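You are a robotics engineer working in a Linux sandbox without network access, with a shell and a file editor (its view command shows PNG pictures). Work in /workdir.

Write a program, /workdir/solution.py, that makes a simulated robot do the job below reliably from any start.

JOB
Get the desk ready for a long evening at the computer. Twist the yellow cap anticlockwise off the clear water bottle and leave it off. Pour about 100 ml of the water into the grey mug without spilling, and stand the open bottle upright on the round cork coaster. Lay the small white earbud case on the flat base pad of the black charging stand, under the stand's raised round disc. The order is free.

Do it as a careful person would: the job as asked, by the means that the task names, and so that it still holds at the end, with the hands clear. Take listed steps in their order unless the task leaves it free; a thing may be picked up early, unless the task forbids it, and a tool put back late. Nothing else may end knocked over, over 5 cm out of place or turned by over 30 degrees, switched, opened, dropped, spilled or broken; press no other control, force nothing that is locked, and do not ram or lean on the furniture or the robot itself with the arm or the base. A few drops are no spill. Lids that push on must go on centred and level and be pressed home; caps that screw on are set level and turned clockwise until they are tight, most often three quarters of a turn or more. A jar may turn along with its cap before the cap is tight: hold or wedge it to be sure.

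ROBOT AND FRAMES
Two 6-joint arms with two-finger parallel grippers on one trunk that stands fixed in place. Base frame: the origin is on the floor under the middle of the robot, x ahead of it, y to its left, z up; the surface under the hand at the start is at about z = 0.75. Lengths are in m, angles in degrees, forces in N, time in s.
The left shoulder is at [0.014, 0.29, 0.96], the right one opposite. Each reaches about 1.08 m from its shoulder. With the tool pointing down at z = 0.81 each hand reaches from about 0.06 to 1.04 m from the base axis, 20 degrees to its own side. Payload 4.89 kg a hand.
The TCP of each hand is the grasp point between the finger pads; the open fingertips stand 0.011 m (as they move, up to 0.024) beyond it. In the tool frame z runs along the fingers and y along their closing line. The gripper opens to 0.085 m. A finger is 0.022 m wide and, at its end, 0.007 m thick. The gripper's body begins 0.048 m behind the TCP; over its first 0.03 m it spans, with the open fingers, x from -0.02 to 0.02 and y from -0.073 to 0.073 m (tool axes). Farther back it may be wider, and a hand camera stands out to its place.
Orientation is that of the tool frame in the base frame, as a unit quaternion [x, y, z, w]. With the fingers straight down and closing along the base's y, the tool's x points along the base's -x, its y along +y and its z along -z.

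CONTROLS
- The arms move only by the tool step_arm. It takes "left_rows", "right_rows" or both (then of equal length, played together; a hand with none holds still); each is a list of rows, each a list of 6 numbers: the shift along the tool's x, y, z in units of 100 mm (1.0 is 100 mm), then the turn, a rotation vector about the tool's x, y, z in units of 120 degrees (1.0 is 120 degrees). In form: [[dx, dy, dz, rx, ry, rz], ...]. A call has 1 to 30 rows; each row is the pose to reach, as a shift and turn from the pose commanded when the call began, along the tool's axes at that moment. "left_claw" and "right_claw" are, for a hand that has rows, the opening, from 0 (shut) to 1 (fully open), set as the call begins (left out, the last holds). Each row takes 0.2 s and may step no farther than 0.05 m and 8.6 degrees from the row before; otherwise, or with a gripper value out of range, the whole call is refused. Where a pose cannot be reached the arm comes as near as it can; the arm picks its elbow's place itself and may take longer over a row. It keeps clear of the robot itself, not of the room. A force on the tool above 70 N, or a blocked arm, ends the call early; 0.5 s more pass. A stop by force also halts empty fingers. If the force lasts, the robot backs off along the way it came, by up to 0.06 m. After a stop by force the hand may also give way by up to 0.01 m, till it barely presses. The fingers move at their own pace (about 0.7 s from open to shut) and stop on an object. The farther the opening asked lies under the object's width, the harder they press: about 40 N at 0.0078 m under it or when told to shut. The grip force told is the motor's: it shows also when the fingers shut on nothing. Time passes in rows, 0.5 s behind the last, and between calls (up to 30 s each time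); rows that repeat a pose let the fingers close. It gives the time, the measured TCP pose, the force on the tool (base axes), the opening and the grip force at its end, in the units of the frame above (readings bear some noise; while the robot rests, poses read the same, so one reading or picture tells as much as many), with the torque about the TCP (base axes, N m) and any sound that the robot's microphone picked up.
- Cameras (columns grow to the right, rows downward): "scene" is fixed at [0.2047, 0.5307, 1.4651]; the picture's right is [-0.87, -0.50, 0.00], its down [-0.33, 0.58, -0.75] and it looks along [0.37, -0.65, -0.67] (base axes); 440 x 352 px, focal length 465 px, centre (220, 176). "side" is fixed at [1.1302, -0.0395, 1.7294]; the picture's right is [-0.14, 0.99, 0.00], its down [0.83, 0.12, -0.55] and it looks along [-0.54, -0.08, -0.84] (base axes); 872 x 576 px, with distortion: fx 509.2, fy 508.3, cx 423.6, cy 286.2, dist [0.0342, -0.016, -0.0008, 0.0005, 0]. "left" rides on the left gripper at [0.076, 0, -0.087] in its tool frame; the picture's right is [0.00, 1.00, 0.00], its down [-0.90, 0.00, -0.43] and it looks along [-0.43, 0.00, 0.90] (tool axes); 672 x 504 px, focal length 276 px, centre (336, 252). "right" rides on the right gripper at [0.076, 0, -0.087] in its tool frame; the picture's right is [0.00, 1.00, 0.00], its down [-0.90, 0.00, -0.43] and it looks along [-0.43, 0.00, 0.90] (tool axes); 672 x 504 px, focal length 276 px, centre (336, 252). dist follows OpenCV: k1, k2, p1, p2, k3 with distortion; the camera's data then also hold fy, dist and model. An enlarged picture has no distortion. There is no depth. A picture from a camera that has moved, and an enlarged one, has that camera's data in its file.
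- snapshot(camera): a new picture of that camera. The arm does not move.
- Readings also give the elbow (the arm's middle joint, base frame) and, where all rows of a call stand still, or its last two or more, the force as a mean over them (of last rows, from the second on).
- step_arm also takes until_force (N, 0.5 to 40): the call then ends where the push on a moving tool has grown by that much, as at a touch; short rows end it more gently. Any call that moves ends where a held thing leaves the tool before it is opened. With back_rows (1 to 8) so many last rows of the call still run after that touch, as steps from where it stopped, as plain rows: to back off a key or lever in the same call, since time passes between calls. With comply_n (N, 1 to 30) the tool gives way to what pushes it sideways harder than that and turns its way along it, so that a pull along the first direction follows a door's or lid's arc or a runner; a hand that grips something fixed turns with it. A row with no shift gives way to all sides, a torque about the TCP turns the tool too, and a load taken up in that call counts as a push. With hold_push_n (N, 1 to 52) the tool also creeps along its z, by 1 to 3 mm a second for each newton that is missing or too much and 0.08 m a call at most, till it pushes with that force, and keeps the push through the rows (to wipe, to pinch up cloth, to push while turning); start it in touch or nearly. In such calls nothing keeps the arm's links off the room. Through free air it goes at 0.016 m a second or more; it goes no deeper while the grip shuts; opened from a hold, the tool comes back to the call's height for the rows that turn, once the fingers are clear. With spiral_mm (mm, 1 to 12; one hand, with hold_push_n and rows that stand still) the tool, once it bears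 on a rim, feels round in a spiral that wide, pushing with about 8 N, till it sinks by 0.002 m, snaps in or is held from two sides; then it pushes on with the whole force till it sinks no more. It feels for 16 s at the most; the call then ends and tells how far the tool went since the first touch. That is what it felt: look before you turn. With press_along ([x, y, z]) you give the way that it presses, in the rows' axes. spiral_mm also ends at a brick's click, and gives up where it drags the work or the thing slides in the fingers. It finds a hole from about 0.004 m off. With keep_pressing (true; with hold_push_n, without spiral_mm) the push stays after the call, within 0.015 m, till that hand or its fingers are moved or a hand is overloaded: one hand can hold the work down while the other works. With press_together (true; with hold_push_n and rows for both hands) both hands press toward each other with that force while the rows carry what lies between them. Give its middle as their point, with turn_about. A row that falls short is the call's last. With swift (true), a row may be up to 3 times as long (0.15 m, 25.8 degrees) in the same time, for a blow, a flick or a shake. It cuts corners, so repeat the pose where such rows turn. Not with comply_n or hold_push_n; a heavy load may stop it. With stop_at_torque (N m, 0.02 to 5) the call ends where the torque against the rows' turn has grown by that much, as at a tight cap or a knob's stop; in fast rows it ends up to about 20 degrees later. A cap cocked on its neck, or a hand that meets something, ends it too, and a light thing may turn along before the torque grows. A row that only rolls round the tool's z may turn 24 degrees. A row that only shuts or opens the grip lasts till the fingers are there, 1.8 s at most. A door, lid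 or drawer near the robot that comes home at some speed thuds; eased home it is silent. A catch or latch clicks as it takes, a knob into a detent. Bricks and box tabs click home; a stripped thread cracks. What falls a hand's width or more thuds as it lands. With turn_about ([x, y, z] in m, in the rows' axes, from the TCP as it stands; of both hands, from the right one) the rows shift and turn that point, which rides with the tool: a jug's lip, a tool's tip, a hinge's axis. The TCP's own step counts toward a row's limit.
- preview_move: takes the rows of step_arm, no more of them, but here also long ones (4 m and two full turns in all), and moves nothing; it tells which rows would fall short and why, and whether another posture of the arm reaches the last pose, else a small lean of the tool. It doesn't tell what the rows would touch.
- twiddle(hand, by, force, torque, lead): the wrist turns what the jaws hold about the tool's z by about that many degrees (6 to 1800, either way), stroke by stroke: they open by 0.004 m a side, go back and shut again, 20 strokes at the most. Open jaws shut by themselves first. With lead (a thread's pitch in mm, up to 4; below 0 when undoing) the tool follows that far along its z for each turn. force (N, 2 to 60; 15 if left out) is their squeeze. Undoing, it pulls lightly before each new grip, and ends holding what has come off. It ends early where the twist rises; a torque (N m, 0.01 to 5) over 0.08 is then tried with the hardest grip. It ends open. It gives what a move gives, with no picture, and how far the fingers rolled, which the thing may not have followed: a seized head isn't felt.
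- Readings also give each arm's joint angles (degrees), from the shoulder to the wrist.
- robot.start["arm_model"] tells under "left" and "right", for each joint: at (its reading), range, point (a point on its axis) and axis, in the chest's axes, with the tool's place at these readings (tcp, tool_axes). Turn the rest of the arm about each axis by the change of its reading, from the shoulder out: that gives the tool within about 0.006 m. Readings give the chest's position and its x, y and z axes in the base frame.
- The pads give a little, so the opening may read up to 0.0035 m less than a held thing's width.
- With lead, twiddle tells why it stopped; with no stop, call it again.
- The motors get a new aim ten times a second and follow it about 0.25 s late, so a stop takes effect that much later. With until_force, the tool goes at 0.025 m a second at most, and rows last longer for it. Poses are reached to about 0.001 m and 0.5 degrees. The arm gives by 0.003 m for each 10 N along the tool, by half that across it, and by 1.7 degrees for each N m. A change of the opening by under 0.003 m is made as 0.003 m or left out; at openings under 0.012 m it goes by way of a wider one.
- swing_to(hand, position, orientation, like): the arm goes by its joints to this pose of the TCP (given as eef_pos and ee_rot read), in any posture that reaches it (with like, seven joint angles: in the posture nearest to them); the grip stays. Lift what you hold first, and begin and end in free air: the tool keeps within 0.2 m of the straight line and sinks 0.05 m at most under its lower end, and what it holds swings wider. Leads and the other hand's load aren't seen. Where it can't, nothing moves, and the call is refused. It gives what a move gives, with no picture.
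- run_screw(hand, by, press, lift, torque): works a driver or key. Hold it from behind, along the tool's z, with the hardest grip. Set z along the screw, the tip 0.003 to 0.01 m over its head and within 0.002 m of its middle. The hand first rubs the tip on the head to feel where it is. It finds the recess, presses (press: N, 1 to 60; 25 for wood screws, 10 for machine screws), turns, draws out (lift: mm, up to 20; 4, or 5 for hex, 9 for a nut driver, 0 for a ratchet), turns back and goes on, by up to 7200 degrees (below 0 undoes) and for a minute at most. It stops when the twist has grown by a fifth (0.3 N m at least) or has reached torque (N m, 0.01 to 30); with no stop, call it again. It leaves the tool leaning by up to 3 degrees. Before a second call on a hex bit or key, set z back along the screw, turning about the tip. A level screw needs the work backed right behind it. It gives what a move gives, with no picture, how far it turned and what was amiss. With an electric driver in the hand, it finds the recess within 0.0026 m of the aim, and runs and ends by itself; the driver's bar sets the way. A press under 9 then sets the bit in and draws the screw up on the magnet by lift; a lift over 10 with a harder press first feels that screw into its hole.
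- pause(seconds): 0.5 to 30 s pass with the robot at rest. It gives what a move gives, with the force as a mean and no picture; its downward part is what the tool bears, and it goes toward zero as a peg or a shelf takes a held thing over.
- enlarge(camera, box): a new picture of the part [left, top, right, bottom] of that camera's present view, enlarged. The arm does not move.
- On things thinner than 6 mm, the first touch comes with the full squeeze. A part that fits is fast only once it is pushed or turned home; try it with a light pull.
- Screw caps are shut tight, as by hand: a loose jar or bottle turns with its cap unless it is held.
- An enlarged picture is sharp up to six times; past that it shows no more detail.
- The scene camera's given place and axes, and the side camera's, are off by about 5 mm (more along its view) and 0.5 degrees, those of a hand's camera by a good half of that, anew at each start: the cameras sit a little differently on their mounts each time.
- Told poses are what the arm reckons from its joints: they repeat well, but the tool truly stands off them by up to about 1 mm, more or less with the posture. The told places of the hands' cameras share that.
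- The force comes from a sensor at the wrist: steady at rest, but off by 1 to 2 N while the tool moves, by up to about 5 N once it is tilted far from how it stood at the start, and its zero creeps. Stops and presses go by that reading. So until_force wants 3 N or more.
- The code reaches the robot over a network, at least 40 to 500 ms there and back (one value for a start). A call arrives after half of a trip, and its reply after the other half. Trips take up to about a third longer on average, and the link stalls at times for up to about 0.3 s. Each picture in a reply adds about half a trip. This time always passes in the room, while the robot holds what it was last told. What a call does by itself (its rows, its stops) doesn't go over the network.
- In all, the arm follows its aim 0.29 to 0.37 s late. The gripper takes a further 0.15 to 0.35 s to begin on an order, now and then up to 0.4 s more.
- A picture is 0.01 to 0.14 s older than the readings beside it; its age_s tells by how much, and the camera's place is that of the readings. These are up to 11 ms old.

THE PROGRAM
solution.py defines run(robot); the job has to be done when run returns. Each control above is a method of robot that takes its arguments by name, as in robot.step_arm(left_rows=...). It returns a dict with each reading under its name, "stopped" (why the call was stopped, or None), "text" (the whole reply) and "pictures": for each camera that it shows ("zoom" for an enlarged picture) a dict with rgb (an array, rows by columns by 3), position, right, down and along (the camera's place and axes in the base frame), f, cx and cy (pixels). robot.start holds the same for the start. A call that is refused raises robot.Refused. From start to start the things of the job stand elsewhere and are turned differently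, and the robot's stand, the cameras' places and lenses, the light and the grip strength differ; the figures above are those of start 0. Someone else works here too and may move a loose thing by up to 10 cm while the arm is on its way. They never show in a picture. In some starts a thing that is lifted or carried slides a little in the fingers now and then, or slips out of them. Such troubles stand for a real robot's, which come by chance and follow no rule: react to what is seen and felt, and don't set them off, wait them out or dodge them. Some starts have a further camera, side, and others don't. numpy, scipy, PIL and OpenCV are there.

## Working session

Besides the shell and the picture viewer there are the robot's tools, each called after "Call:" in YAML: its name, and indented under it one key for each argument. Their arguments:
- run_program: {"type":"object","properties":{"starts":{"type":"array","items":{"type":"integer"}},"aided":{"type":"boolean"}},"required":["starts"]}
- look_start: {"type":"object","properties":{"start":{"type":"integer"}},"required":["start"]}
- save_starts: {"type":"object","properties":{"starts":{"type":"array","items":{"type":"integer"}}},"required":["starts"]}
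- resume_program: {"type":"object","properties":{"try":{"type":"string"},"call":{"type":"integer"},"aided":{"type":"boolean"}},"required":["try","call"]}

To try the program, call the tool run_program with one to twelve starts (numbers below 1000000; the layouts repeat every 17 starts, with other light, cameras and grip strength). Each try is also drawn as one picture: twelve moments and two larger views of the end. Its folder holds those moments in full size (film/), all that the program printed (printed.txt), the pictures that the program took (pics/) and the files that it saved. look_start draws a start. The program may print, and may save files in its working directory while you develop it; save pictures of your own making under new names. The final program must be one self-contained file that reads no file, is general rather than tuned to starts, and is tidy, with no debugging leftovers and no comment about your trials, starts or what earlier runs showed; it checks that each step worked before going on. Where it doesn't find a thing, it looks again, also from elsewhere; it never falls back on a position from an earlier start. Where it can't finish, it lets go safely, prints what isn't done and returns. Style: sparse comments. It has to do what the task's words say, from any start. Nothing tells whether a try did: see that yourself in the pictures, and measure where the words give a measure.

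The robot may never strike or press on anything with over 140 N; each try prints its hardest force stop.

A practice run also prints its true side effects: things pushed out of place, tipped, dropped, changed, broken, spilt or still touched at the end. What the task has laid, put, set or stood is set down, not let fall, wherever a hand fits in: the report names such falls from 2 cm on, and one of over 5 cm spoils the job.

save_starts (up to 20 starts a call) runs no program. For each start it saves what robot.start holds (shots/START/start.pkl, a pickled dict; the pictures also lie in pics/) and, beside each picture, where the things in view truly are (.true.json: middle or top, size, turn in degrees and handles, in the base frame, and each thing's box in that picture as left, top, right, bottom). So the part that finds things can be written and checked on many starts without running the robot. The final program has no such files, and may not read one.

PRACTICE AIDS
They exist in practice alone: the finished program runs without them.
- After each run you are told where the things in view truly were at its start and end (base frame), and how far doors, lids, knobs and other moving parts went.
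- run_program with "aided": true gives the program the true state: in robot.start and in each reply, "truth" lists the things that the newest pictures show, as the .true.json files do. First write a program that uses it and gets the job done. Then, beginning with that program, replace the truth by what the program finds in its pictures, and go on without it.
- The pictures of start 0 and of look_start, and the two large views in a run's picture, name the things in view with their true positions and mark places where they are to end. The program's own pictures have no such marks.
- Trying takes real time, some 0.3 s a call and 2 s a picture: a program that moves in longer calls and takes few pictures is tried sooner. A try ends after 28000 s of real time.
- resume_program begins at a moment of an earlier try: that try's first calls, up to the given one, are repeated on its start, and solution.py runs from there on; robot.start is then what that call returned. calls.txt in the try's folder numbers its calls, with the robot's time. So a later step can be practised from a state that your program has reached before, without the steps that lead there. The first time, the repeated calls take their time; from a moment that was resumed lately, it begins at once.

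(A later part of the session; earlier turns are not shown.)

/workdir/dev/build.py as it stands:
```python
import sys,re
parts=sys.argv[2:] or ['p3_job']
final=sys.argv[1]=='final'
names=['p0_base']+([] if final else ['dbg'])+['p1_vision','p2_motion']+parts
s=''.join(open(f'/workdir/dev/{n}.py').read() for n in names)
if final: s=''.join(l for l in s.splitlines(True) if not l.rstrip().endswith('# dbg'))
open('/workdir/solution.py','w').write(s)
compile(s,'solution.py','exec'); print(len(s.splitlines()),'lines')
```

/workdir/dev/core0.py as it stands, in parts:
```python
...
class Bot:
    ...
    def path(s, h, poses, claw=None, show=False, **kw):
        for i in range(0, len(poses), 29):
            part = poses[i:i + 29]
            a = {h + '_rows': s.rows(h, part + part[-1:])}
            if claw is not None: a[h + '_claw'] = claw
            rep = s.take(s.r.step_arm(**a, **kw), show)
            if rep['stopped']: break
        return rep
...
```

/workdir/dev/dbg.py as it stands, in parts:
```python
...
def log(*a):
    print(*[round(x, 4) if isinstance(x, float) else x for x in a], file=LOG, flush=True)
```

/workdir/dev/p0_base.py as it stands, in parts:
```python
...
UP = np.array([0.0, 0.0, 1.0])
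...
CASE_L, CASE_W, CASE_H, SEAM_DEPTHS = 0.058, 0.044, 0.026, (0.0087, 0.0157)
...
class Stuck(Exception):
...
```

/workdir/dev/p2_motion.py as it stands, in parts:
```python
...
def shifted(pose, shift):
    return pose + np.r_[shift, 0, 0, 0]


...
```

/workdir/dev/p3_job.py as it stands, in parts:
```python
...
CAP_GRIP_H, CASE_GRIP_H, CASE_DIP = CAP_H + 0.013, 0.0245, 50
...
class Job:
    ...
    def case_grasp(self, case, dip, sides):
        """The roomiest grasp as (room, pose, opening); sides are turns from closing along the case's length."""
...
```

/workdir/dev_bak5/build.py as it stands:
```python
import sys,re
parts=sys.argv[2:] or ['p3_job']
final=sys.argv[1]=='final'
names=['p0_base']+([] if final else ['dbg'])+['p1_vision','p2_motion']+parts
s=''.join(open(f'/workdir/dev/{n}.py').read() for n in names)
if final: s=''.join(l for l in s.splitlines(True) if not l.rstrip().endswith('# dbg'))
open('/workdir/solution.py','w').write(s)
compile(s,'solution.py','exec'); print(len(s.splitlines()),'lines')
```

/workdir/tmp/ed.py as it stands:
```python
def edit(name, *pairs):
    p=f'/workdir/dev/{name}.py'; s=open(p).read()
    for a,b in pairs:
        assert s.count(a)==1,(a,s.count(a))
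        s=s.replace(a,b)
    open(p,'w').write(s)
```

```bash
cd /workdir && python3 - <<'E'
import sys; sys.path.insert(0,'/workdir/tmp')
from ed import edit
edit('p3_job',
('''        pose = shifted(self.case_grasp(case, 90, (90, 270))[1], (CASE_W - CASE_GRIP_H) * UP)
        log('pinch', self.case_grasp(case, 90, (90,)), self.case_grasp(case, 90, (270,)), arm.room([pose]))  # dbg
''','''        pose = shifted(self.grasp_from_above(case, (90, 270))[0], (CASE_W - CASE_GRIP_H) * UP)
'''),
('''        room, pose, opening = self.case_grasp(case, 90, (0, 90, 180, 270))
        log('upright grasp', room, pose, opening)  # dbg
        if room < -0.004:
            raise Stuck('there is no room for the fingers round the case')
''','''        pose, opening = self.grasp_from_above(case, (0, 90, 180, 270))
'''),
('''        room, pose, opening = self.case_grasp(case, 90, (0, 180))
        log('tip over', lid, room, pose)  # dbg
        if room < -0.004:
            raise Stuck('there is no room for the fingers round the case')
''','''        pose, opening = self.grasp_from_above(case, (0, 180))
'''),
('''    def case_still_there(self):
''','''    def grasp_from_above(self, case, sides):
        room, pose, opening = self.case_grasp(case, 90, sides)
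        log('upright grasp', room, pose, opening)  # dbg
        if room < -0.004:
            raise Stuck('there is no room for the fingers round the case')
        return pose, opening

    def case_still_there(self):
'''))
E
python3 dev/build.py final && python3 tmp/lint.py; cat tmp/fake.py; cat tmp/extra.py; nproc
```

```text
1548 lines
unused top ['run']
Stuck unused [] set()
View unused [] set()
Desk unused [] set()
Arm unused [] set()
Eye unused [] set()
Job unused [] set()
import sys,os,json,glob,pickle,time,collections
sys.path.insert(0,'/workdir/tmp'); os.chdir('/workdir/tmp')
src=open('/workdir/solution.py').read()
G={}; exec(src,G); globals().update({k:v for k,v in G.items() if not k.startswith('__')})
def layout(n):
    T={}
    for s in (n,n+17):
      for f in glob.glob(f'/workdir/shots/{s}/pics/*.true.json'):
        d=json.load(open(f)); d=d['things'] if isinstance(d,dict) else d
        for t in d: T[t['name']+('_top' if 'top' in t else '')]=t
    m=T['mug']
    return dict(bottle=np.r_[T['water bottle']['centre'][:2],0],mug=np.r_[(np.array(m['centre'])-0.019*heading(m['yaw']))[:2],0],handle=m['yaw'],coaster=np.r_[T['coaster_top']['top'][:2],0],case=np.r_[T['earbud case']['centre'][:2],wrap(T['earbud case']['yaw'],180)],stand=np.r_[T['charging stand base pad_top']['top'][:2],11])
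if not os.path.exists('clutter.pkl'):
    import t2
    V,tr,T=t2.getrun('/workdir/runs/009_start34'); d=Desk(); c,fr=clutter_map(V); d.set_clutter(c)
    for n in ('bottle','mug','coaster','case'): d.places[n]=tr[n]; d.claim(n)
    pickle.dump((d.clutter,fr),open('clutter.pkl','wb'))
C0,F0=pickle.load(open('clutter.pkl','rb'))
def clutter_for(L):
    dx,dy=L['stand'][0]-0.947,L['stand'][1]+0.074
    M=np.float32([[1,0,dy/MAP_STEP],[0,1,dx/MAP_STEP]])
    return cv2.warpAffine(C0.astype(np.uint8),M,C0.shape[::-1],flags=cv2.INTER_NEAREST)>0,F0+dx
def randomlayout(rng):
    L=layout(int(rng.integers(17))); c,fr=clutter_for(L); D=cv2.distanceTransform((~c).astype(np.uint8),cv2.DIST_L2,5)*MAP_STEP
    R=dict(bottle=.035,mug=.05,coaster=.052,case=.038)
    while True:
        N=dict(L); N['handle']=rng.uniform(-180,180)
        for n in R:
            a=rng.uniform(0,360); N[n]=L[n]+rng.uniform(0,0.1)*heading(a)
        N['case'][2]=rng.uniform(-90,90)
        H=at(N['mug'])+0.06*heading(N['handle'])
        if all(on_map(D,N[n][0],N[n][1])>R[n]+0.004 and N[n][0]>fr+R[n]-0.012 for n in R) and all(apart(N[a],N[b])>R[a]+R[b]+0.012 for a in R for b in R if a<b) and all(apart(H,N[n])>R[n]+0.028 for n in R if n!='mug') and apart(N['case'],N['stand'])>0.12: return N
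class Refused(Exception): pass
class Fake:
    Refused=Refused
    def __init__(s,L,n=0):
        s.L=L; st=pickle.load(open(f'/workdir/shots/{n}/start.pkl','rb')); s.s={k:v for k,v in st.items() if k!='pictures'}; s.start=dict(st); s.held={}; s.t=0; s.ml=0; s.v=380; s.job=None; s.carry=collections.defaultdict(float)
    def rep(s,**k):
        for side,arm in (('left',s.job.left),('right',s.job.right)):
            p=np.array(s.s[side+'_eef_pos']); R=Rotation.from_quat(s.s[side+'_ee_rot']).as_matrix()
            r=reach(p*arm.mirror,R*np.outer(arm.mirror,arm.mirror),s.flip if side=='left' else 1)
            if r is not None: q=r[0].tolist(); s.s[side+'_joint angles']=q[:2]+[0]+q[2:]
        return dict(s.s,**dict(dict(stopped=None,text=''),**k))
    flip=1
    def step_arm(s,until_force=None,**k):
        side='left' if 'left_rows' in k else 'right'; rows=np.array(k[side+'_rows']); assert len(rows)<=30
        d=np.diff(np.vstack([np.zeros(6),rows]),axis=0); assert np.linalg.norm(d[:,:3],axis=1).max()<=0.5,'long row'
        Rs=Rotation.from_rotvec(np.vstack([np.zeros(3),rows[:,3:]])*120,degrees=True); assert np.degrees((Rs[:-1].inv()*Rs[1:]).magnitude()).max()<=8.6,'fast turn'
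        s.t+=0.2*len(rows)+0.8
        p=np.array(s.s[side+'_eef_pos']); R=Rotation.from_quat(s.s[side+'_ee_rot'])
        if side in s.held: s.carry[s.held[side][0]]=max(s.carry[s.held[side][0]],(p+R.apply(rows[:,:3]/10))[:,2].max())
        p=p+R.apply(rows[-1,:3]/10); R=R*Rs[-1]; stopped=None
        if side in s.held and until_force:
            n=s.held[side][0]; z={'case':.7745+0.017*(apart(p,s.L['stand'])<0.03),'cap':.776,'bottle':.84+.006*(apart(p,s.L['coaster'])<0.03)}[n]
            if p[2]<z-0.001: p[2]=z; stopped='the force on the tool changed'
        s.s[side+'_eef_pos']=p.tolist(); s.s[side+'_ee_rot']=R.as_quat().tolist(); M=R.as_matrix()
        if side+'_claw' in k:
            w=k[side+'_claw']*0.085
            if w==0 and side not in s.held:
                n='bottle' if side=='left' else 'case'
                if apart(p,s.L[n])<0.01: s.held[side]=(n,s.L[n][2]-bearing(M[:,1]),0.061 if side=='left' else (0.056 if abs(wrap(s.L[n][2]-bearing(M[:,1]),180))<45 else 0.043))
            if side in s.held:
                if w>s.held[side][2]:
                    n,a,_=s.held.pop(side); s.L[n]=np.r_[p[:2],wrap(a+bearing(M[:,1]),180)]
                else: w=s.held[side][2]
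            s.s[side+'_width']=w
        if side=='left' and side in s.held:
            s.L['bottle']=np.r_[p[:2],0]
            h=np.interp(np.degrees(np.arccos(np.clip(M[2,0],-1,1))),HOLDS_TILT,HOLDS_ML)
            if h<s.v: s.ml+=s.v-h; s.v=h
        return s.rep(stopped=stopped)
    def pause(s,seconds): s.t+=seconds; return s.rep()
    def swing_to(s,hand,position,orientation,like): s.s[hand+'_eef_pos']=position; s.s[hand+'_ee_rot']=orientation; s.flip=-1; return s.rep()
    def twiddle(s,**k):
        s.held['right']=('cap',0,0.031); s.s['right_width']=0.031
        s.s['right_ee_rot']=(Rotation.from_quat(s.s['right_ee_rot'])*Rotation.from_rotvec([0,0,-170],degrees=True)).as_quat().tolist()
        return s.rep(text='it has come off')
    def snapshot(s,camera): return {'pictures':{camera:None}}
    def enlarge(s,camera,box): return {'pictures':{'zoom':None}}
def play(L,n=0,verbose=False):
    L={k:np.copy(v) for k,v in L.items()}; r=Fake(L,n); out=[]; lines=[]
    G['log']=lambda *a: lines.append(' '.join(str(x) for x in a))
    G['print']=lambda *a: out.append(' '.join(map(str,a)))
    G['View']=lambda *a: type('V',(),{'eye':np.zeros(3)})(); G['calibrate']=lambda p: 0; G['desk_tint']=lambda p: 0
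    G['clutter_map']=lambda v: clutter_for(L)
    key=lambda n: {'puck':'stand','neck':'bottle','case on edge':'case'}.get(n,n)
    G['candidates']=lambda v,n: [np.r_[L[key(n)],1]]
    G['spot']=lambda v,n,near=None,*a,**k: [np.r_[1,L[key(n)]]]
    G['measure']=lambda v,n,near,radius=0.15,*a,**k: L[key(n)].copy() if n!='case on edge' and key(n) in L and apart(L[key(n)],near)<radius else None
    G['case_shows']=lambda *a: True; cnt=iter(range(999)); G['lid_is_down']=lambda *a: None if os.environ.get('SAG') and next(cnt)==1 else False; G['ring_in_hand']=lambda *a: RING_HELD+SLID; G['lid_side']=lambda *a: None; G['measure_stand']=lambda *a: L['stand'].copy(); G['water_in']=lambda *a: r.ml; G['handle_bearing']=lambda *a: float(L['handle'])
    for k,v in EXTRA.items(): G[k]=v(L,r)
    class J(Job):
        def __init__(s,robot): super().__init__(robot); robot.job=s
    G['Job']=J
    t=time.time(); G['run'](r)
    if verbose: print('\n'.join(l for l in lines if not l.startswith(('glance','water','weight','stopped'))))
    ok=apart(L['case'],L['stand'])<0.008 and apart(L['bottle'],L['coaster'])<0.005 and 90<r.ml<110
    return ok,f"{'ok ' if ok else 'BAD'} sim {r.t:.0f}s cpu {time.time()-t:.0f}s regrasp {sum('upright' in l for l in lines)} carry { {k:round(float(v)-0.75,2) for k,v in r.carry.items()} } {(out,[l for l in lines if l.startswith('trouble')]) if not ok or any(l.startswith('trouble') for l in lines) else ''}"
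EXTRA={}
SLID=np.array(eval(os.environ.get('SLID','0,0,0')))
if os.path.exists('extra.py'): exec(open('extra.py').read())
if __name__=='__main__':
    a=sys.argv[1]
    if a=='all':
        for n in range(int(sys.argv[2]),17,2): print(n,play(layout(n),n)[1],flush=True)
    elif a=='rand':
        bad=0
        for k in range(int(sys.argv[2]),int(sys.argv[3])):
            L=randomlayout(np.random.default_rng(k)); ok,t=play(L,k%17); bad+=not ok
            if not ok: print(k,t,{n:np.round(v,3).tolist() for n,v in L.items()},flush=True)
        print('bad',bad)
    elif a=='r': k=int(sys.argv[2]); print(play(randomlayout(np.random.default_rng(k)),k%17,True)[1])
    else: print(play(layout(int(a)),int(a),True)[1])
if os.environ.get('BIG'):
    def _ring(L,r):
        def f(*a):
            j=r.job
            if not hasattr(r,'first'): r.first=r.held['left']
            return RING_HELD+(np.array(eval(os.environ['BIG'])) if r.held.get('left') is r.first else 0)
        return f
    EXTRA['ring_in_hand']=_ring
def _cap(L,r): return lambda *a: 'cap' not in L and r.held.get('right',('',))[0]!='cap'
def _cas(L,r): return lambda v,stand,*a: at(L['case']) if apart(L['case'],stand)<0.08 else None
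EXTRA['cap_is_on']=_cap; EXTRA['pale_body']=_cas
2
```

```bash
cd /workdir && (timeout 560 python3 tmp/fake.py all 0 > tmp/o0.txt 2>&1 & timeout 560 python3 tmp/fake.py all 1 > tmp/o1.txt 2>&1; wait); cut -c1-200 tmp/o0.txt tmp/o1.txt
```

```text
0 ok  sim 227s cpu 1s regrasp 0 carry {'cap': 0.25, 'bottle': 0.14, 'case': 0.08} 
2 ok  sim 232s cpu 1s regrasp 0 carry {'cap': 0.25, 'bottle': 0.14, 'case': 0.08} 
4 ok  sim 233s cpu 1s regrasp 0 carry {'cap': 0.25, 'bottle': 0.14, 'case': 0.08} 
6 ok  sim 238s cpu 2s regrasp 0 carry {'cap': 0.25, 'bottle': 0.14, 'case': 0.08} 
8 ok  sim 219s cpu 1s regrasp 0 carry {'cap': 0.25, 'bottle': 0.14, 'case': 0.08} 
10 ok  sim 231s cpu 2s regrasp 0 carry {'cap': 0.25, 'bottle': 0.18, 'case': 0.08} 
12 ok  sim 232s cpu 2s regrasp 0 carry {'cap': 0.25, 'bottle': 0.14, 'case': 0.08} 
14 ok  sim 222s cpu 1s regrasp 0 carry {'cap': 0.25, 'bottle': 0.18, 'case': 0.08} 
16 ok  sim 254s cpu 2s regrasp 0 carry {'cap': 0.25, 'bottle': 0.14, 'case': 0.08} 
1 ok  sim 252s cpu 3s regrasp 0 carry {'cap': 0.25, 'bottle': 0.14, 'case': 0.08} 
3 ok  sim 250s cpu 3s regrasp 0 carry {'cap': 0.25, 'bottle': 0.14, 'case': 0.08} 
5 ok  sim 245s cpu 3s regrasp 0 carry {'cap': 0.25, 'bottle': 0.18, 'case': 0.1} 
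7 ok  sim 225s cpu 2s regrasp 0 carry {'cap': 0.25, 'bottle': 0.17, 'case': 0.08} 
9 ok  sim 213s cpu 1s regrasp 0 carry {'cap': 0.25, 'bottle': 0.18, 'case': 0.08} 
11 ok  sim 261s cpu 3s regrasp 0 carry {'cap': 0.25, 'bottle': 0.14, 'case': 0.08} 
13 ok  sim 261s cpu 2s regrasp 0 carry {'cap': 0.25, 'bottle': 0.14, 'case': 0.08} 
15 ok  sim 218s cpu 3s regrasp 0 carry {'cap': 0.25, 'bottle': 0.18, 'case': 0.08} 
```

```bash
cd /workdir && (SAG=1 timeout 560 python3 tmp/fake.py all 0 > tmp/o0.txt 2>&1 & SAG=1 timeout 560 python3 tmp/fake.py all 1 > tmp/o1.txt 2>&1; wait); cut -c1-250 tmp/o0.txt tmp/o1.txt
```

```text
0 ok  sim 279s cpu 2s regrasp 0 carry {'cap': 0.25, 'bottle': 0.14, 'case': 0.11} 
2 ok  sim 284s cpu 2s regrasp 0 carry {'cap': 0.25, 'bottle': 0.14, 'case': 0.11} 
4 ok  sim 285s cpu 2s regrasp 0 carry {'cap': 0.25, 'bottle': 0.14, 'case': 0.11} 
6 ok  sim 290s cpu 3s regrasp 0 carry {'cap': 0.25, 'bottle': 0.14, 'case': 0.11} 
8 ok  sim 270s cpu 1s regrasp 0 carry {'cap': 0.25, 'bottle': 0.14, 'case': 0.11} 
10 ok  sim 282s cpu 2s regrasp 0 carry {'cap': 0.25, 'bottle': 0.18, 'case': 0.11} 
12 ok  sim 283s cpu 2s regrasp 0 carry {'cap': 0.25, 'bottle': 0.14, 'case': 0.11} 
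14 ok  sim 275s cpu 2s regrasp 0 carry {'cap': 0.25, 'bottle': 0.18, 'case': 0.11} 
16 ok  sim 305s cpu 2s regrasp 0 carry {'cap': 0.25, 'bottle': 0.14, 'case': 0.11} 
1 ok  sim 303s cpu 3s regrasp 0 carry {'cap': 0.25, 'bottle': 0.14, 'case': 0.11} 
3 ok  sim 301s cpu 3s regrasp 0 carry {'cap': 0.25, 'bottle': 0.14, 'case': 0.1} 
5 ok  sim 324s cpu 4s regrasp 0 carry {'cap': 0.25, 'bottle': 0.18, 'case': 0.11} 
7 ok  sim 277s cpu 2s regrasp 0 carry {'cap': 0.25, 'bottle': 0.17, 'case': 0.1} 
9 ok  sim 294s cpu 2s regrasp 0 carry {'cap': 0.25, 'bottle': 0.18, 'case': 0.11} 
11 ok  sim 340s cpu 3s regrasp 0 carry {'cap': 0.25, 'bottle': 0.14, 'case': 0.11} 
13 ok  sim 313s cpu 2s regrasp 0 carry {'cap': 0.25, 'bottle': 0.14, 'case': 0.11} 
15 ok  sim 299s cpu 4s regrasp 0 carry {'cap': 0.25, 'bottle': 0.18, 'case': 0.11} 
```

```bash
cd /workdir && (timeout 570 python3 tmp/fake.py rand 0 70 > tmp/o0.txt 2>&1 & timeout 570 python3 tmp/fake.py rand 70 140 > tmp/o1.txt 2>&1; wait); cut -c1-600 tmp/o0.txt tmp/o1.txt
```

```text
bad 0
bad 0
```

```bash
cd /workdir && cp -r dev dev_bak6 && cp solution.py tmp/final_048.py && grep -n "log(\|dbg" solution.py | grep -v "np.log"
```

```text
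(no output)
```

Call:
run_program:
  starts: [126,127,128,129,130,131,132,133,134,135,136,137]

```text
start 126: the program ran to its end; ended at 264 s after 129 calls; force stops 0; side effects: none; picture: runs/048_start126/film.png
truly, at the start (base frame, m): water bottle middle [0.487, 0.171, 0.856], turned 1.0 degrees; mug middle [0.509, 0.033, 0.797], turned 116.0 degrees; coaster top [0.593, 0.262, 0.756], turned -87.0 degrees; earbud case middle [0.525, -0.1, 0.758], turned -11.0 degrees; charging stand base pad top [0.947, -0.024, 0.767], turned -79.0 degrees; lid middle [0.487, 0.171, 0.96], turned 1.0 degrees; earbud case lid middle [0.525, -0.1, 0.771], turned to -0.0 degrees (shut 0.0, open 105.0); desk lamp middle [0.646, 0.542, 0.955], turned 85.0 degrees; coaster middle [0.593, 0.262, 0.753], turned -87.0 degrees; pen middle [0.683, -0.1, 0.755], turned -88.0 degrees; blue pencil middle [0.729, 0.449, 0.819], turned -86.0 degrees; yellow pencil middle [0.742, 0.448, 0.828], turned -86.0 degrees; long watch strap middle [0.727, -0.1, 0.752], turned to 0.8 degrees (shut -20.0, open 75.0); pen pot middle [0.728, 0.435, 0.799], turned -90.0 degrees; smart watch middle [0.725, -0.035, 0.755], turned 2.0 degrees; desk lamp plug middle [0.734, 0.626, 0.9], turned -11.0 degrees
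truly, at the end (base frame, m): water bottle middle [0.593, 0.262, 0.862], turned -20.0 degrees; mug middle [0.509, 0.033, 0.797], turned 116.0 degrees; coaster top [0.593, 0.262, 0.756], turned -87.0 degrees; earbud case middle [0.947, -0.023, 0.775], turned -78.0 degrees; charging stand base pad top [0.947, -0.024, 0.767], turned -79.0 degrees
truly, parts that move: earbud case lid turns from 0 (shut) to 105 (open) degrees: -0 at the start, -0 to -0 on the way, -0 at the end; long watch strap turns from -20 (shut) to 75 (open) degrees: 0.8 at the start, 0.8 to 0.8 on the way, 0.8 at the end; control key slides from 0 (shut) to 4 (open) mm: -0 at the start, -0 to -0 on the way, -0 at the end; system key slides from 0 (shut) to 4 (open) mm: -0 at the start, -0 to -0 on the way, -0 at the end; buckle watch strap turns from -20 (shut) to 75 (open) degrees: 0.9 at the start, 0.9 to 0.9 on the way, 0.9 at the end; alt key slides from 0 (shut) to 4 (open) mm: -0 at the start, -0 to -0 on the way, -0 at the end; space bar slides from 0 (shut) to 4 (open) mm: -0 at the start, -0 to -0 on the way, -0 at the end; letter c key slides from 0 (shut) to 4 (open) mm: -0 at the start, -0 to -0 on the way, -0 at the end
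The mug holds about 95 ml.

start 127: the program ran to its end; ended at 263 s after 129 calls; force stops 0; side effects: none; picture: runs/048_start127/film.png
truly, at the start (base frame, m): water bottle middle [0.522, -0.025, 0.856], turned 143.0 degrees; mug middle [0.547, -0.197, 0.797], turned -173.0 degrees; coaster top [0.554, 0.263, 0.756], turned 167.0 degrees; earbud case middle [0.67, -0.385, 0.758], turned 3.0 degrees; charging stand base pad top [0.997, -0.024, 0.767], turned -79.0 degrees; lid middle [0.522, -0.025, 0.96], turned 143.0 degrees; earbud case lid middle [0.67, -0.385, 0.771], turned to -0.0 degrees (shut 0.0, open 105.0); red usb stick middle [0.765, -0.326, 0.754], turned 45.0 degrees; paint brush middle [0.767, -0.465, 0.758], turned -99.0 degrees; menu key middle [0.849, -0.386, 0.776], slid to -0.0 (shut 0.0, open 0.004); second control key middle [0.848, -0.409, 0.776], slid to -0.0 (shut 0.0, open 0.004); function key middle [0.85, -0.362, 0.776], slid to -0.0 (shut 0.0, open 0.004); second alt key middle [0.851, -0.338, 0.776], slid to -0.0 (shut 0.0, open 0.004); second shift key middle [0.867, -0.396, 0.776], slid to -0.0 (shut 0.0, open 0.004); slash key middle [0.869, -0.36, 0.776], slid to -0.0 (shut 0.0, open 0.004); full-stop key middle [0.87, -0.341, 0.776], slid to -0.0 (shut 0.0, open 0.004)
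truly, at the end (base frame, m): water bottle middle [0.556, 0.263, 0.862], turned 167.0 degrees; mug middle [0.547, -0.197, 0.797], turned -173.0 degrees; coaster top [0.554, 0.263, 0.756], turned 167.0 degrees; earbud case middle [0.998, -0.024, 0.775], turned 100.0 degrees; charging stand base pad top [0.997, -0.024, 0.767], turned -79.0 degrees
truly, parts that move: earbud case lid turns from 0 (shut) to 105 (open) degrees: -0 at the start, -0 to -0 on the way, 0 at the end; menu key slides from 0 (shut) to 4 (open) mm: -0 at the start, -0 to -0 on the way, -0 at the end; second control key slides from 0 (shut) to 4 (open) mm: -0 at the start, -0 to -0 on the way, -0 at the end; function key slides from 0 (shut) to 4 (open) mm: -0 at the start, -0 to -0 on the way, -0 at the end; second alt key slides from 0 (shut) to 4 (open) mm: -0 at the start, -0 to -0 on the way, -0 at the end; second shift key slides from 0 (shut) to 4 (open) mm: -0 at the start, -0 to -0 on the way, -0 at the end; slash key slides from 0 (shut) to 4 (open) mm: -0 at the start, -0 to -0 on the way, -0 at the end; full-stop key slides from 0 (shut) to 4 (open) mm: -0 at the start, -0 to -0 on the way, -0 at the end
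The mug holds about 99 ml.

start 128: the program ran to its end; ended at 262 s after 130 calls; force stops 0; side effects: none; picture: runs/048_start128/film.png
truly, at the start (base frame, m): water bottle middle [0.584, -0.065, 0.856], turned 50.0 degrees; mug middle [0.533, -0.165, 0.797], turned -177.0 degrees; coaster top [0.508, 0.133, 0.756], turned 52.0 degrees; earbud case middle [0.535, -0.285, 0.758], turned 151.0 degrees; charging stand base pad top [0.947, -0.074, 0.767], turned -79.0 degrees; lid middle [0.584, -0.065, 0.96], turned 50.0 degrees; coaster middle [0.508, 0.133, 0.753], turned 52.0 degrees; blue phone middle [0.722, 0.105, 0.754], turned 11.0 degrees; earbud case lid middle [0.535, -0.285, 0.771], turned to -0.0 degrees (shut 0.0, open 105.0); yellow pencil middle [0.742, 0.398, 0.828], turned -86.0 degrees; blue pencil middle [0.729, 0.399, 0.819], turned -86.0 degrees; desk lamp middle [0.646, 0.492, 0.955], turned 85.0 degrees; pen pot middle [0.728, 0.385, 0.799], turned -90.0 degrees; red usb stick middle [0.715, -0.376, 0.754], turned 45.0 degrees; buckle watch strap middle [0.723, -0.032, 0.752], turned to 0.9 degrees (shut -20.0, open 75.0); space bar middle [0.804, -0.317, 0.776], slid to -0.0 (shut 0.0, open 0.004)
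truly, at the end (base frame, m): water bottle middle [0.511, 0.133, 0.862], turned 90.0 degrees; mug middle [0.533, -0.165, 0.797], turned -177.0 degrees; coaster top [0.508, 0.133, 0.756], turned 52.0 degrees; earbud case middle [0.951, -0.073, 0.775], turned 101.0 degrees; charging stand base pad top [0.947, -0.074, 0.767], turned -79.0 degrees; computer plug middle [0.823, 0.559, 1.36], turned -11.0 degrees; air conditioner plug middle [0.916, 0.542, 1.36], turned -11.0 degrees
truly, parts that move: earbud case lid turns from 0 (shut) to 105 (open) degrees: -0 at the start, -0 to -0 on the way, -0 at the end; buckle watch strap turns from -20 (shut) to 75 (open) degrees: 0.9 at the start, 0.9 to 0.9 on the way, 0.9 at the end; space bar slides from 0 (shut) to 4 (open) mm: -0 at the start, -0 to -0 on the way, -0 at the end; system key slides from 0 (shut) to 4 (open) mm: -0 at the start, -0 to -0 on the way, -0 at the end; alt key slides from 0 (shut) to 4 (open) mm: -0 at the start, -0 to -0 on the way, -0 at the end; control key slides from 0 (shut) to 4 (open) mm: -0 at the start, -0 to -0 on the way, -0 at the end; shift key slides from 0 (shut) to 4 (open) mm: -0 at the start, -0 to -0 on the way, -0 at the end; letter z key slides from 0 (shut) to 4 (open) mm: -0 at the start, -0 to -0 on the way, -0 at the end
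The mug holds about 98 ml.

start 129: the program ran to its end; ended at 340 s after 157 calls; force stops 0; side effects: none; picture: runs/048_start129/film.png
truly, at the start (base frame, m): water bottle middle [0.62, 0.202, 0.856], turned -35.0 degrees; mug middle [0.59, -0.459, 0.797], turned -10.0 degrees; coaster top [0.536, 0.055, 0.756], turned -99.0 degrees; earbud case middle [0.582, -0.249, 0.758], turned -97.0 degrees; charging stand base pad top [0.997, -0.074, 0.767], turned -79.0 degrees; lid middle [0.62, 0.202, 0.96], turned -35.0 degrees; earbud case lid middle [0.582, -0.249, 0.771], turned to -0.0 degrees (shut 0.0, open 105.0); pen middle [0.733, -0.15, 0.755], turned -88.0 degrees; coaster middle [0.536, 0.055, 0.753], turned -99.0 degrees
truly, at the end (base frame, m): water bottle middle [0.537, 0.053, 0.862], turned -55.0 degrees; mug middle [0.59, -0.459, 0.797], turned -10.0 degrees; coaster top [0.536, 0.055, 0.756], turned -99.0 degrees; earbud case middle [0.999, -0.074, 0.775], turned -79.0 degrees; charging stand base pad top [0.997, -0.074, 0.767], turned -79.0 degrees; computer plug middle [0.873, 0.559, 1.36], turned -11.0 degrees
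truly, parts that move: earbud case lid turns from 0 (shut) to 105 (open) degrees: -0 at the start, -0 to -0 on the way, -0 at the end; system key slides from 0 (shut) to 4 (open) mm: -0 at the start, -0 to -0 on the way, -0 at the end; alt key slides from 0 (shut) to 4 (open) mm: -0 at the start, -0 to -0 on the way, -0 at the end; control key slides from 0 (shut) to 4 (open) mm: -0 at the start, -0 to -0 on the way, -0 at the end; letter z key slides from 0 (shut) to 4 (open) mm: -0 at the start, -0 to -0 on the way, -0 at the end; shift key slides from 0 (shut) to 4 (open) mm: -0 at the start, -0 to -0 on the way, -0 at the end; letter x key slides from 0 (shut) to 4 (open) mm: -0 at the start, -0 to -0 on the way, -0 at the end; long watch strap turns from -20 (shut) to 75 (open) degrees: 0.8 at the start, 0.8 to 0.8 on the way, 0.8 at the end
The mug holds about 104 ml.

start 130: the program ran to its end; ended at 306 s after 146 calls; force stops 0; side effects: none; picture: runs/048_start130/film.png
truly, at the start (base frame, m): water bottle middle [0.535, -0.03, 0.856], turned 30.0 degrees; mug middle [0.48, -0.313, 0.797], turned 85.0 degrees; coaster top [0.493, 0.411, 0.756], turned -133.0 degrees; earbud case middle [0.717, -0.188, 0.758], turned -53.0 degrees; charging stand base pad top [0.947, 0.026, 0.767], turned -79.0 degrees; lid middle [0.535, -0.03, 0.96], turned 30.0 degrees; earbud case lid middle [0.717, -0.188, 0.771], turned to -0.0 degrees (shut 0.0, open 105.0); blue phone middle [0.722, 0.205, 0.754], turned 11.0 degrees; red usb stick middle [0.715, -0.276, 0.754], turned 45.0 degrees; buckle watch strap middle [0.723, 0.068, 0.752], turned to 0.9 degrees (shut -20.0, open 75.0)
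truly, at the end (base frame, m): water bottle middle [0.496, 0.415, 0.862], turned 98.0 degrees; mug middle [0.48, -0.313, 0.797], turned 85.0 degrees; coaster top [0.493, 0.411, 0.756], turned -133.0 degrees; earbud case middle [0.949, 0.028, 0.775], turned -79.0 degrees; charging stand base pad top [0.947, 0.026, 0.767], turned -79.0 degrees
truly, parts that move: earbud case lid turns from 0 (shut) to 105 (open) degrees: -0 at the start, -0 to -0 on the way, 0 at the end; buckle watch strap turns from -20 (shut) to 75 (open) degrees: 0.9 at the start, 0.9 to 0.9 on the way, 0.9 at the end; monitor turns from -4 (shut) to 20 (open) degrees: -0 at the start, -0 to -0 on the way, -0 at the end; space bar slides from 0 (shut) to 4 (open) mm: -0 at the start, -0 to -0 on the way, -0 at the end; letter n key slides from 0 (shut) to 4 (open) mm: -0 at the start, -0 to -0 on the way, -0 at the end; letter b key slides from 0 (shut) to 4 (open) mm: -0 at the start, -0 to -0 on the way, -0 at the end; letter m key slides from 0 (shut) to 4 (open) mm: -0 at the start, -0 to -0 on the way, -0 at the end; letter v key slides from 0 (shut) to 4 (open) mm: -0 at the start, -0 to -0 on the way, -0 at the end
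The mug holds about 107 ml.

start 131: the program ran to its end; ended at 288 s after 131 calls; force stops 0; side effects: none; picture: runs/048_start131/film.png
truly, at the start (base frame, m): water bottle middle [0.576, 0.076, 0.856], turned -8.0 degrees; mug middle [0.683, -0.239, 0.797], turned -3.0 degrees; coaster top [0.573, 0.302, 0.756], turned -73.0 degrees; earbud case middle [0.645, -0.034, 0.758], turned -177.0 degrees; charging stand base pad top [0.997, -0.024, 0.767], turned -79.0 degrees; lid middle [0.576, 0.076, 0.96], turned -8.0 degrees; coaster middle [0.573, 0.302, 0.753], turned -73.0 degrees; desk lamp middle [0.696, 0.542, 0.955], turned 85.0 degrees; blue pencil middle [0.779, 0.449, 0.819], turned -86.0 degrees; yellow pencil middle [0.792, 0.448, 0.828], turned -86.0 degrees; pen pot middle [0.778, 0.435, 0.799], turned -90.0 degrees
truly, at the end (base frame, m): water bottle middle [0.574, 0.302, 0.862], turned 11.0 degrees; mug middle [0.683, -0.239, 0.797], turned -2.0 degrees; coaster top [0.573, 0.302, 0.756], turned -73.0 degrees; earbud case middle [1.003, -0.025, 0.775], turned 101.0 degrees; charging stand base pad top [0.997, -0.024, 0.767], turned -79.0 degrees
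truly, parts that move: alt key slides from 0 (shut) to 4 (open) mm: -0 at the start, -0 to -0 on the way, -0 at the end; space bar slides from 0 (shut) to 4 (open) mm: -0 at the start, -0 to -0 on the way, -0 at the end; system key slides from 0 (shut) to 4 (open) mm: -0 at the start, -0 to -0 on the way, -0 at the end; letter c key slides from 0 (shut) to 4 (open) mm: -0 at the start, -0 to -0 on the way, -0 at the end; letter x key slides from 0 (shut) to 4 (open) mm: -0 at the start, -0 to -0 on the way, -0 at the end; letter v key slides from 0 (shut) to 4 (open) mm: -0 at the start, -0 to -0 on the way, -0 at the end; control key slides from 0 (shut) to 4 (open) mm: -0 at the start, -0 to -0 on the way, -0 at the end; letter z key slides from 0 (shut) to 4 (open) mm: -0 at the start, -0 to -0 on the way, -0 at the end
The mug holds about 109 ml.

start 132: the program ran to its end; ended at 304 s after 150 calls; force stops 0; side effects: none; picture: runs/048_start132/film.png
truly, at the start (base frame, m): water bottle middle [0.626, -0.119, 0.856], turned 143.0 degrees; mug middle [0.604, -0.363, 0.797], turned 32.0 degrees; coaster top [0.581, 0.339, 0.756], turned 69.0 degrees; earbud case middle [0.568, -0.253, 0.758], turned 151.0 degrees; charging stand base pad top [0.997, -0.024, 0.767], turned -79.0 degrees; lid middle [0.626, -0.119, 0.96], turned 143.0 degrees; earbud case lid middle [0.568, -0.253, 0.771], turned to -0.0 degrees (shut 0.0, open 105.0)
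truly, at the end (base frame, m): water bottle middle [0.58, 0.337, 0.862], turned 176.0 degrees; mug middle [0.604, -0.363, 0.797], turned 32.0 degrees; coaster top [0.581, 0.339, 0.756], turned 69.0 degrees; earbud case middle [0.998, -0.026, 0.775], turned 101.0 degrees; charging stand base pad top [0.997, -0.024, 0.767], turned -79.0 degrees
truly, parts that move: earbud case lid turns from 0 (shut) to 105 (open) degrees: -0 at the start, -0 to 1.1 on the way, -0 at the end; alt key slides from 0 (shut) to 4 (open) mm: -0 at the start, -0 to -0 on the way, -0 at the end; space bar slides from 0 (shut) to 4 (open) mm: -0 at the start, -0 to -0 on the way, -0 at the end; system key slides from 0 (shut) to 4 (open) mm: -0 at the start, -0 to -0 on the way, -0 at the end; letter c key slides from 0 (shut) to 4 (open) mm: -0 at the start, -0 to -0 on the way, -0 at the end; letter x key slides from 0 (shut) to 4 (open) mm: -0 at the start, -0 to -0 on the way, -0 at the end; letter v key slides from 0 (shut) to 4 (open) mm: -0 at the start, -0 to -0 on the way, -0 at the end; control key slides from 0 (shut) to 4 (open) mm: -0 at the start, -0 to -0 on the way, -0 at the end
The mug holds about 102 ml.

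start 133: the program ran to its end; ended at 275 s after 137 calls; force stops 0; side effects: none; picture: runs/048_start133/film.png
truly, at the start (base frame, m): water bottle middle [0.61, 0.027, 0.856], turned -115.0 degrees; mug middle [0.453, -0.263, 0.797], turned 98.0 degrees; coaster top [0.485, 0.192, 0.756], turned 154.0 degrees; earbud case middle [0.614, -0.415, 0.758], turned 166.0 degrees; charging stand base pad top [0.947, -0.074, 0.767], turned -79.0 degrees; lid middle [0.61, 0.027, 0.96], turned -115.0 degrees; earbud case lid middle [0.614, -0.415, 0.771], turned to -0.0 degrees (shut 0.0, open 105.0); pen middle [0.683, -0.15, 0.755], turned -88.0 degrees; long watch strap middle [0.727, -0.15, 0.752], turned to 0.8 degrees (shut -20.0, open 75.0); coaster middle [0.485, 0.192, 0.753], turned 154.0 degrees; red usb stick middle [0.715, -0.376, 0.754], turned 45.0 degrees; smart watch middle [0.725, -0.085, 0.755], turned 2.0 degrees; alt key middle [0.807, -0.245, 0.776], slid to -0.0 (shut 0.0, open 0.004); system key middle [0.808, -0.222, 0.776], slid to -0.0 (shut 0.0, open 0.004); control key middle [0.809, -0.198, 0.776], slid to -0.0 (shut 0.0, open 0.004); space bar middle [0.804, -0.317, 0.776], slid to -0.0 (shut 0.0, open 0.004)
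truly, at the end (base frame, m): water bottle middle [0.486, 0.193, 0.862], turned -129.0 degrees; mug middle [0.453, -0.263, 0.797], turned 98.0 degrees; coaster top [0.485, 0.192, 0.756], turned 154.0 degrees; earbud case middle [0.947, -0.073, 0.775], turned 102.0 degrees; charging stand base pad top [0.947, -0.074, 0.767], turned -79.0 degrees
truly, parts that move: earbud case lid turns from 0 (shut) to 105 (open) degrees: -0 at the start, -0 to -0 on the way, -0 at the end; long watch strap turns from -20 (shut) to 75 (open) degrees: 0.8 at the start, 0.8 to 0.8 on the way, 0.8 at the end; alt key slides from 0 (shut) to 4 (open) mm: -0 at the start, -0 to -0 on the way, -0 at the end; system key slides from 0 (shut) to 4 (open) mm: -0 at the start, -0 to -0 on the way, -0 at the end; control key slides from 0 (shut) to 4 (open) mm: -0 at the start, -0 to -0 on the way, -0 at the end; space bar slides from 0 (shut) to 4 (open) mm: -0 at the start, -0 to -0 on the way, -0 at the end; shift key slides from 0 (shut) to 4 (open) mm: -0 at the start, -0 to -0 on the way, -0 at the end; letter z key slides from 0 (shut) to 4 (open) mm: -0 at the start, -0 to -0 on the way, -0 at the end
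The mug holds about 104 ml.

start 134: the program ran to its end; ended at 261 s after 134 calls; force stops 0; side effects: none; picture: runs/048_start134/film.png
truly, at the start (base frame, m): water bottle middle [0.576, -0.026, 0.856], turned 153.0 degrees; mug middle [0.522, -0.152, 0.797], turned 92.0 degrees; coaster top [0.642, 0.304, 0.756], turned 161.0 degrees; earbud case middle [0.65, -0.443, 0.758], turned -90.0 degrees; charging stand base pad top [0.997, -0.074, 0.767], turned -79.0 degrees; lid middle [0.576, -0.026, 0.96], turned 153.0 degrees; earbud case lid middle [0.65, -0.443, 0.771], turned to -0.0 degrees (shut 0.0, open 105.0); red usb stick middle [0.765, -0.376, 0.754], turned 45.0 degrees; paint brush middle [0.767, -0.515, 0.758], turned -99.0 degrees; function key middle [0.85, -0.412, 0.776], slid to -0.0 (shut 0.0, open 0.004); second alt key middle [0.851, -0.388, 0.776], slid to -0.0 (shut 0.0, open 0.004); menu key middle [0.849, -0.436, 0.776], slid to -0.0 (shut 0.0, open 0.004); second control key middle [0.848, -0.459, 0.776], slid to -0.0 (shut 0.0, open 0.004); slash key middle [0.869, -0.41, 0.776], slid to -0.0 (shut 0.0, open 0.004); space bar middle [0.854, -0.317, 0.776], slid to -0.0 (shut 0.0, open 0.004); full-stop key middle [0.87, -0.391, 0.776], slid to -0.0 (shut 0.0, open 0.004)
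truly, at the end (base frame, m): water bottle middle [0.644, 0.305, 0.862], turned -164.0 degrees; mug middle [0.522, -0.152, 0.797], turned 92.0 degrees; coaster top [0.642, 0.304, 0.756], turned 161.0 degrees; earbud case middle [1.001, -0.073, 0.775], turned -78.0 degrees; charging stand base pad top [0.997, -0.074, 0.767], turned -79.0 degrees
truly, parts that move: earbud case lid turns from 0 (shut) to 105 (open) degrees: -0 at the start, -0 to -0 on the way, 0 at the end; function key slides from 0 (shut) to 4 (open) mm: -0 at the start, -0 to -0 on the way, -0 at the end; second alt key slides from 0 (shut) to 4 (open) mm: -0 at the start, -0 to -0 on the way, -0 at the end; menu key slides from 0 (shut) to 4 (open) mm: -0 at the start, -0 to -0 on the way, -0 at the end; second control key slides from 0 (shut) to 4 (open) mm: -0 at the start, -0 to -0 on the way, -0 at the end; slash key slides from 0 (shut) to 4 (open) mm: -0 at the start, -0 to -0 on the way, -0 at the end; space bar slides from 0 (shut) to 4 (open) mm: -0 at the start, -0 to -0 on the way, -0 at the end; full-stop key slides from 0 (shut) to 4 (open) mm: -0 at the start, -0 to -0 on the way, -0 at the end
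The mug holds about 101 ml.

start 135: the program ran to its end; ended at 332 s after 146 calls; force stops 0; side effects: none; picture: runs/048_start135/film.png
truly, at the start (base frame, m): water bottle middle [0.618, -0.068, 0.856], turned -164.0 degrees; mug middle [0.577, -0.279, 0.797], turned 87.0 degrees; coaster top [0.543, 0.131, 0.756], turned -131.0 degrees; earbud case middle [0.85, -0.123, 0.758], turned 40.0 degrees; charging stand base pad top [0.997, -0.074, 0.767], turned -79.0 degrees; lid middle [0.618, -0.068, 0.96], turned -165.0 degrees; coaster middle [0.543, 0.131, 0.753], turned -131.0 degrees; desk lamp middle [0.696, 0.492, 0.955], turned 85.0 degrees
truly, at the end (base frame, m): water bottle middle [0.546, 0.132, 0.862], turned -155.0 degrees; mug middle [0.577, -0.279, 0.797], turned 87.0 degrees; coaster top [0.543, 0.131, 0.756], turned -131.0 degrees; earbud case middle [1.0, -0.073, 0.775], turned 101.0 degrees; charging stand base pad top [0.997, -0.074, 0.767], turned -79.0 degrees
truly, parts that move: system key slides from 0 (shut) to 4 (open) mm: -0 at the start, -0 to -0 on the way, -0 at the end; alt key slides from 0 (shut) to 4 (open) mm: -0 at the start, -0 to -0 on the way, -0 at the end; control key slides from 0 (shut) to 4 (open) mm: -0 at the start, -0 to -0 on the way, -0 at the end; letter z key slides from 0 (shut) to 4 (open) mm: -0 at the start, -0 to -0 on the way, -0 at the end; shift key slides from 0 (shut) to 4 (open) mm: -0 at the start, -0 to -0 on the way, -0 at the end; letter x key slides from 0 (shut) to 4 (open) mm: -0 at the start, -0 to -0 on the way, -0 at the end; letter c key slides from 0 (shut) to 4 (open) mm: -0 at the start, -0 to -0 on the way, -0 at the end; long watch strap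 turns from -20 (shut) to 75 (open) degrees: 0.8 at the start, 0.8 to 0.8 on the way, 0.8 at the end
The mug holds about 97 ml.

start 136: the program ran to its end; ended at 464 s after 248 calls; force stops 0; side effects: none; picture: runs/048_start136/film.png
truly, at the start (base frame, m): water bottle middle [0.492, -0.046, 0.856], turned -132.0 degrees; mug middle [0.587, -0.364, 0.797], turned 90.0 degrees; coaster top [0.504, 0.116, 0.756], turned 124.0 degrees; earbud case middle [0.627, -0.252, 0.758], turned -160.0 degrees; charging stand base pad top [0.947, -0.074, 0.767], turned -79.0 degrees; lid middle [0.492, -0.046, 0.96], turned -132.0 degrees; coaster middle [0.504, 0.116, 0.753], turned 124.0 degrees; earbud case lid middle [0.627, -0.252, 0.771], turned to -0.0 degrees (shut 0.0, open 105.0)
truly, at the end (base frame, m): water bottle middle [0.506, 0.114, 0.862], turned -130.0 degrees; mug middle [0.587, -0.364, 0.797], turned 90.0 degrees; coaster top [0.504, 0.116, 0.756], turned 124.0 degrees; earbud case middle [0.95, -0.075, 0.775], turned -79.0 degrees; charging stand base pad top [0.947, -0.074, 0.767], turned -79.0 degrees
truly, parts that move: earbud case lid turns from 0 (shut) to 105 (open) degrees: -0 at the start, -0 to 70.3 on the way, -0 at the end; system key slides from 0 (shut) to 4 (open) mm: -0 at the start, -0 to -0 on the way, -0 at the end; alt key slides from 0 (shut) to 4 (open) mm: -0 at the start, -0 to -0 on the way, -0 at the end; control key slides from 0 (shut) to 4 (open) mm: -0 at the start, -0 to -0 on the way, -0 at the end; shift key slides from 0 (shut) to 4 (open) mm: -0 at the start, -0 to -0 on the way, -0 at the end; letter z key slides from 0 (shut) to 4 (open) mm: -0 at the start, -0 to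 -0 on the way, -0 at the end; letter x key slides from 0 (shut) to 4 (open) mm: -0 at the start, -0 to -0 on the way, -0 at the end; letter c key slides from 0 (shut) to 4 (open) mm: -0 at the start, -0 to -0 on the way, -0 at the end
The mug holds about 99 ml.

start 137: the program ran to its end; ended at 422 s after 179 calls; force stops 0; side effects: none; picture: runs/048_start137/film.png
truly, at the start (base frame, m): water bottle middle [0.634, -0.092, 0.856], turned -153.0 degrees; mug middle [0.612, -0.293, 0.797], turned 54.0 degrees; coaster top [0.611, 0.133, 0.756], turned -152.0 degrees; earbud case middle [0.608, -0.451, 0.758], turned 18.0 degrees; charging stand base pad top [0.997, -0.074, 0.767], turned -79.0 degrees; lid middle [0.634, -0.092, 0.96], turned -153.0 degrees; earbud case lid middle [0.608, -0.451, 0.771], turned to -0.0 degrees (shut 0.0, open 105.0); red usb stick middle [0.765, -0.376, 0.754], turned 45.0 degrees; paint brush middle [0.767, -0.515, 0.758], turned -99.0 degrees; coaster middle [0.611, 0.133, 0.753], turned -152.0 degrees
truly, at the end (base frame, m): water bottle middle [0.61, 0.134, 0.862], turned -124.0 degrees; mug middle [0.612, -0.293, 0.797], turned 54.0 degrees; coaster top [0.611, 0.133, 0.756], turned -152.0 degrees; earbud case middle [1.0, -0.073, 0.775], turned 101.0 degrees; charging stand base pad top [0.997, -0.074, 0.767], turned -79.0 degrees
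truly, parts that move: earbud case lid turns from 0 (shut) to 105 (open) degrees: -0 at the start, -0 to -0 on the way, -0 at the end; system key slides from 0 (shut) to 4 (open) mm: -0 at the start, -0 to -0 on the way, -0 at the end; alt key slides from 0 (shut) to 4 (open) mm: -0 at the start, -0 to -0 on the way, -0 at the end; control key slides from 0 (shut) to 4 (open) mm: -0 at the start, -0 to -0 on the way, -0 at the end; letter z key slides from 0 (shut) to 4 (open) mm: -0 at the start, -0 to -0 on the way, -0 at the end; shift key slides from 0 (shut) to 4 (open) mm: -0 at the start, -0 to -0 on the way, -0 at the end; letter x key slides from 0 (shut) to 4 (open) mm: -0 at the start, -0 to -0 on the way, -0 at the end; letter c key slides from 0 (shut) to 4 (open) mm: -0 at the start, -0 to -0 on the way, -0 at the end
The mug holds about 101 ml.
```

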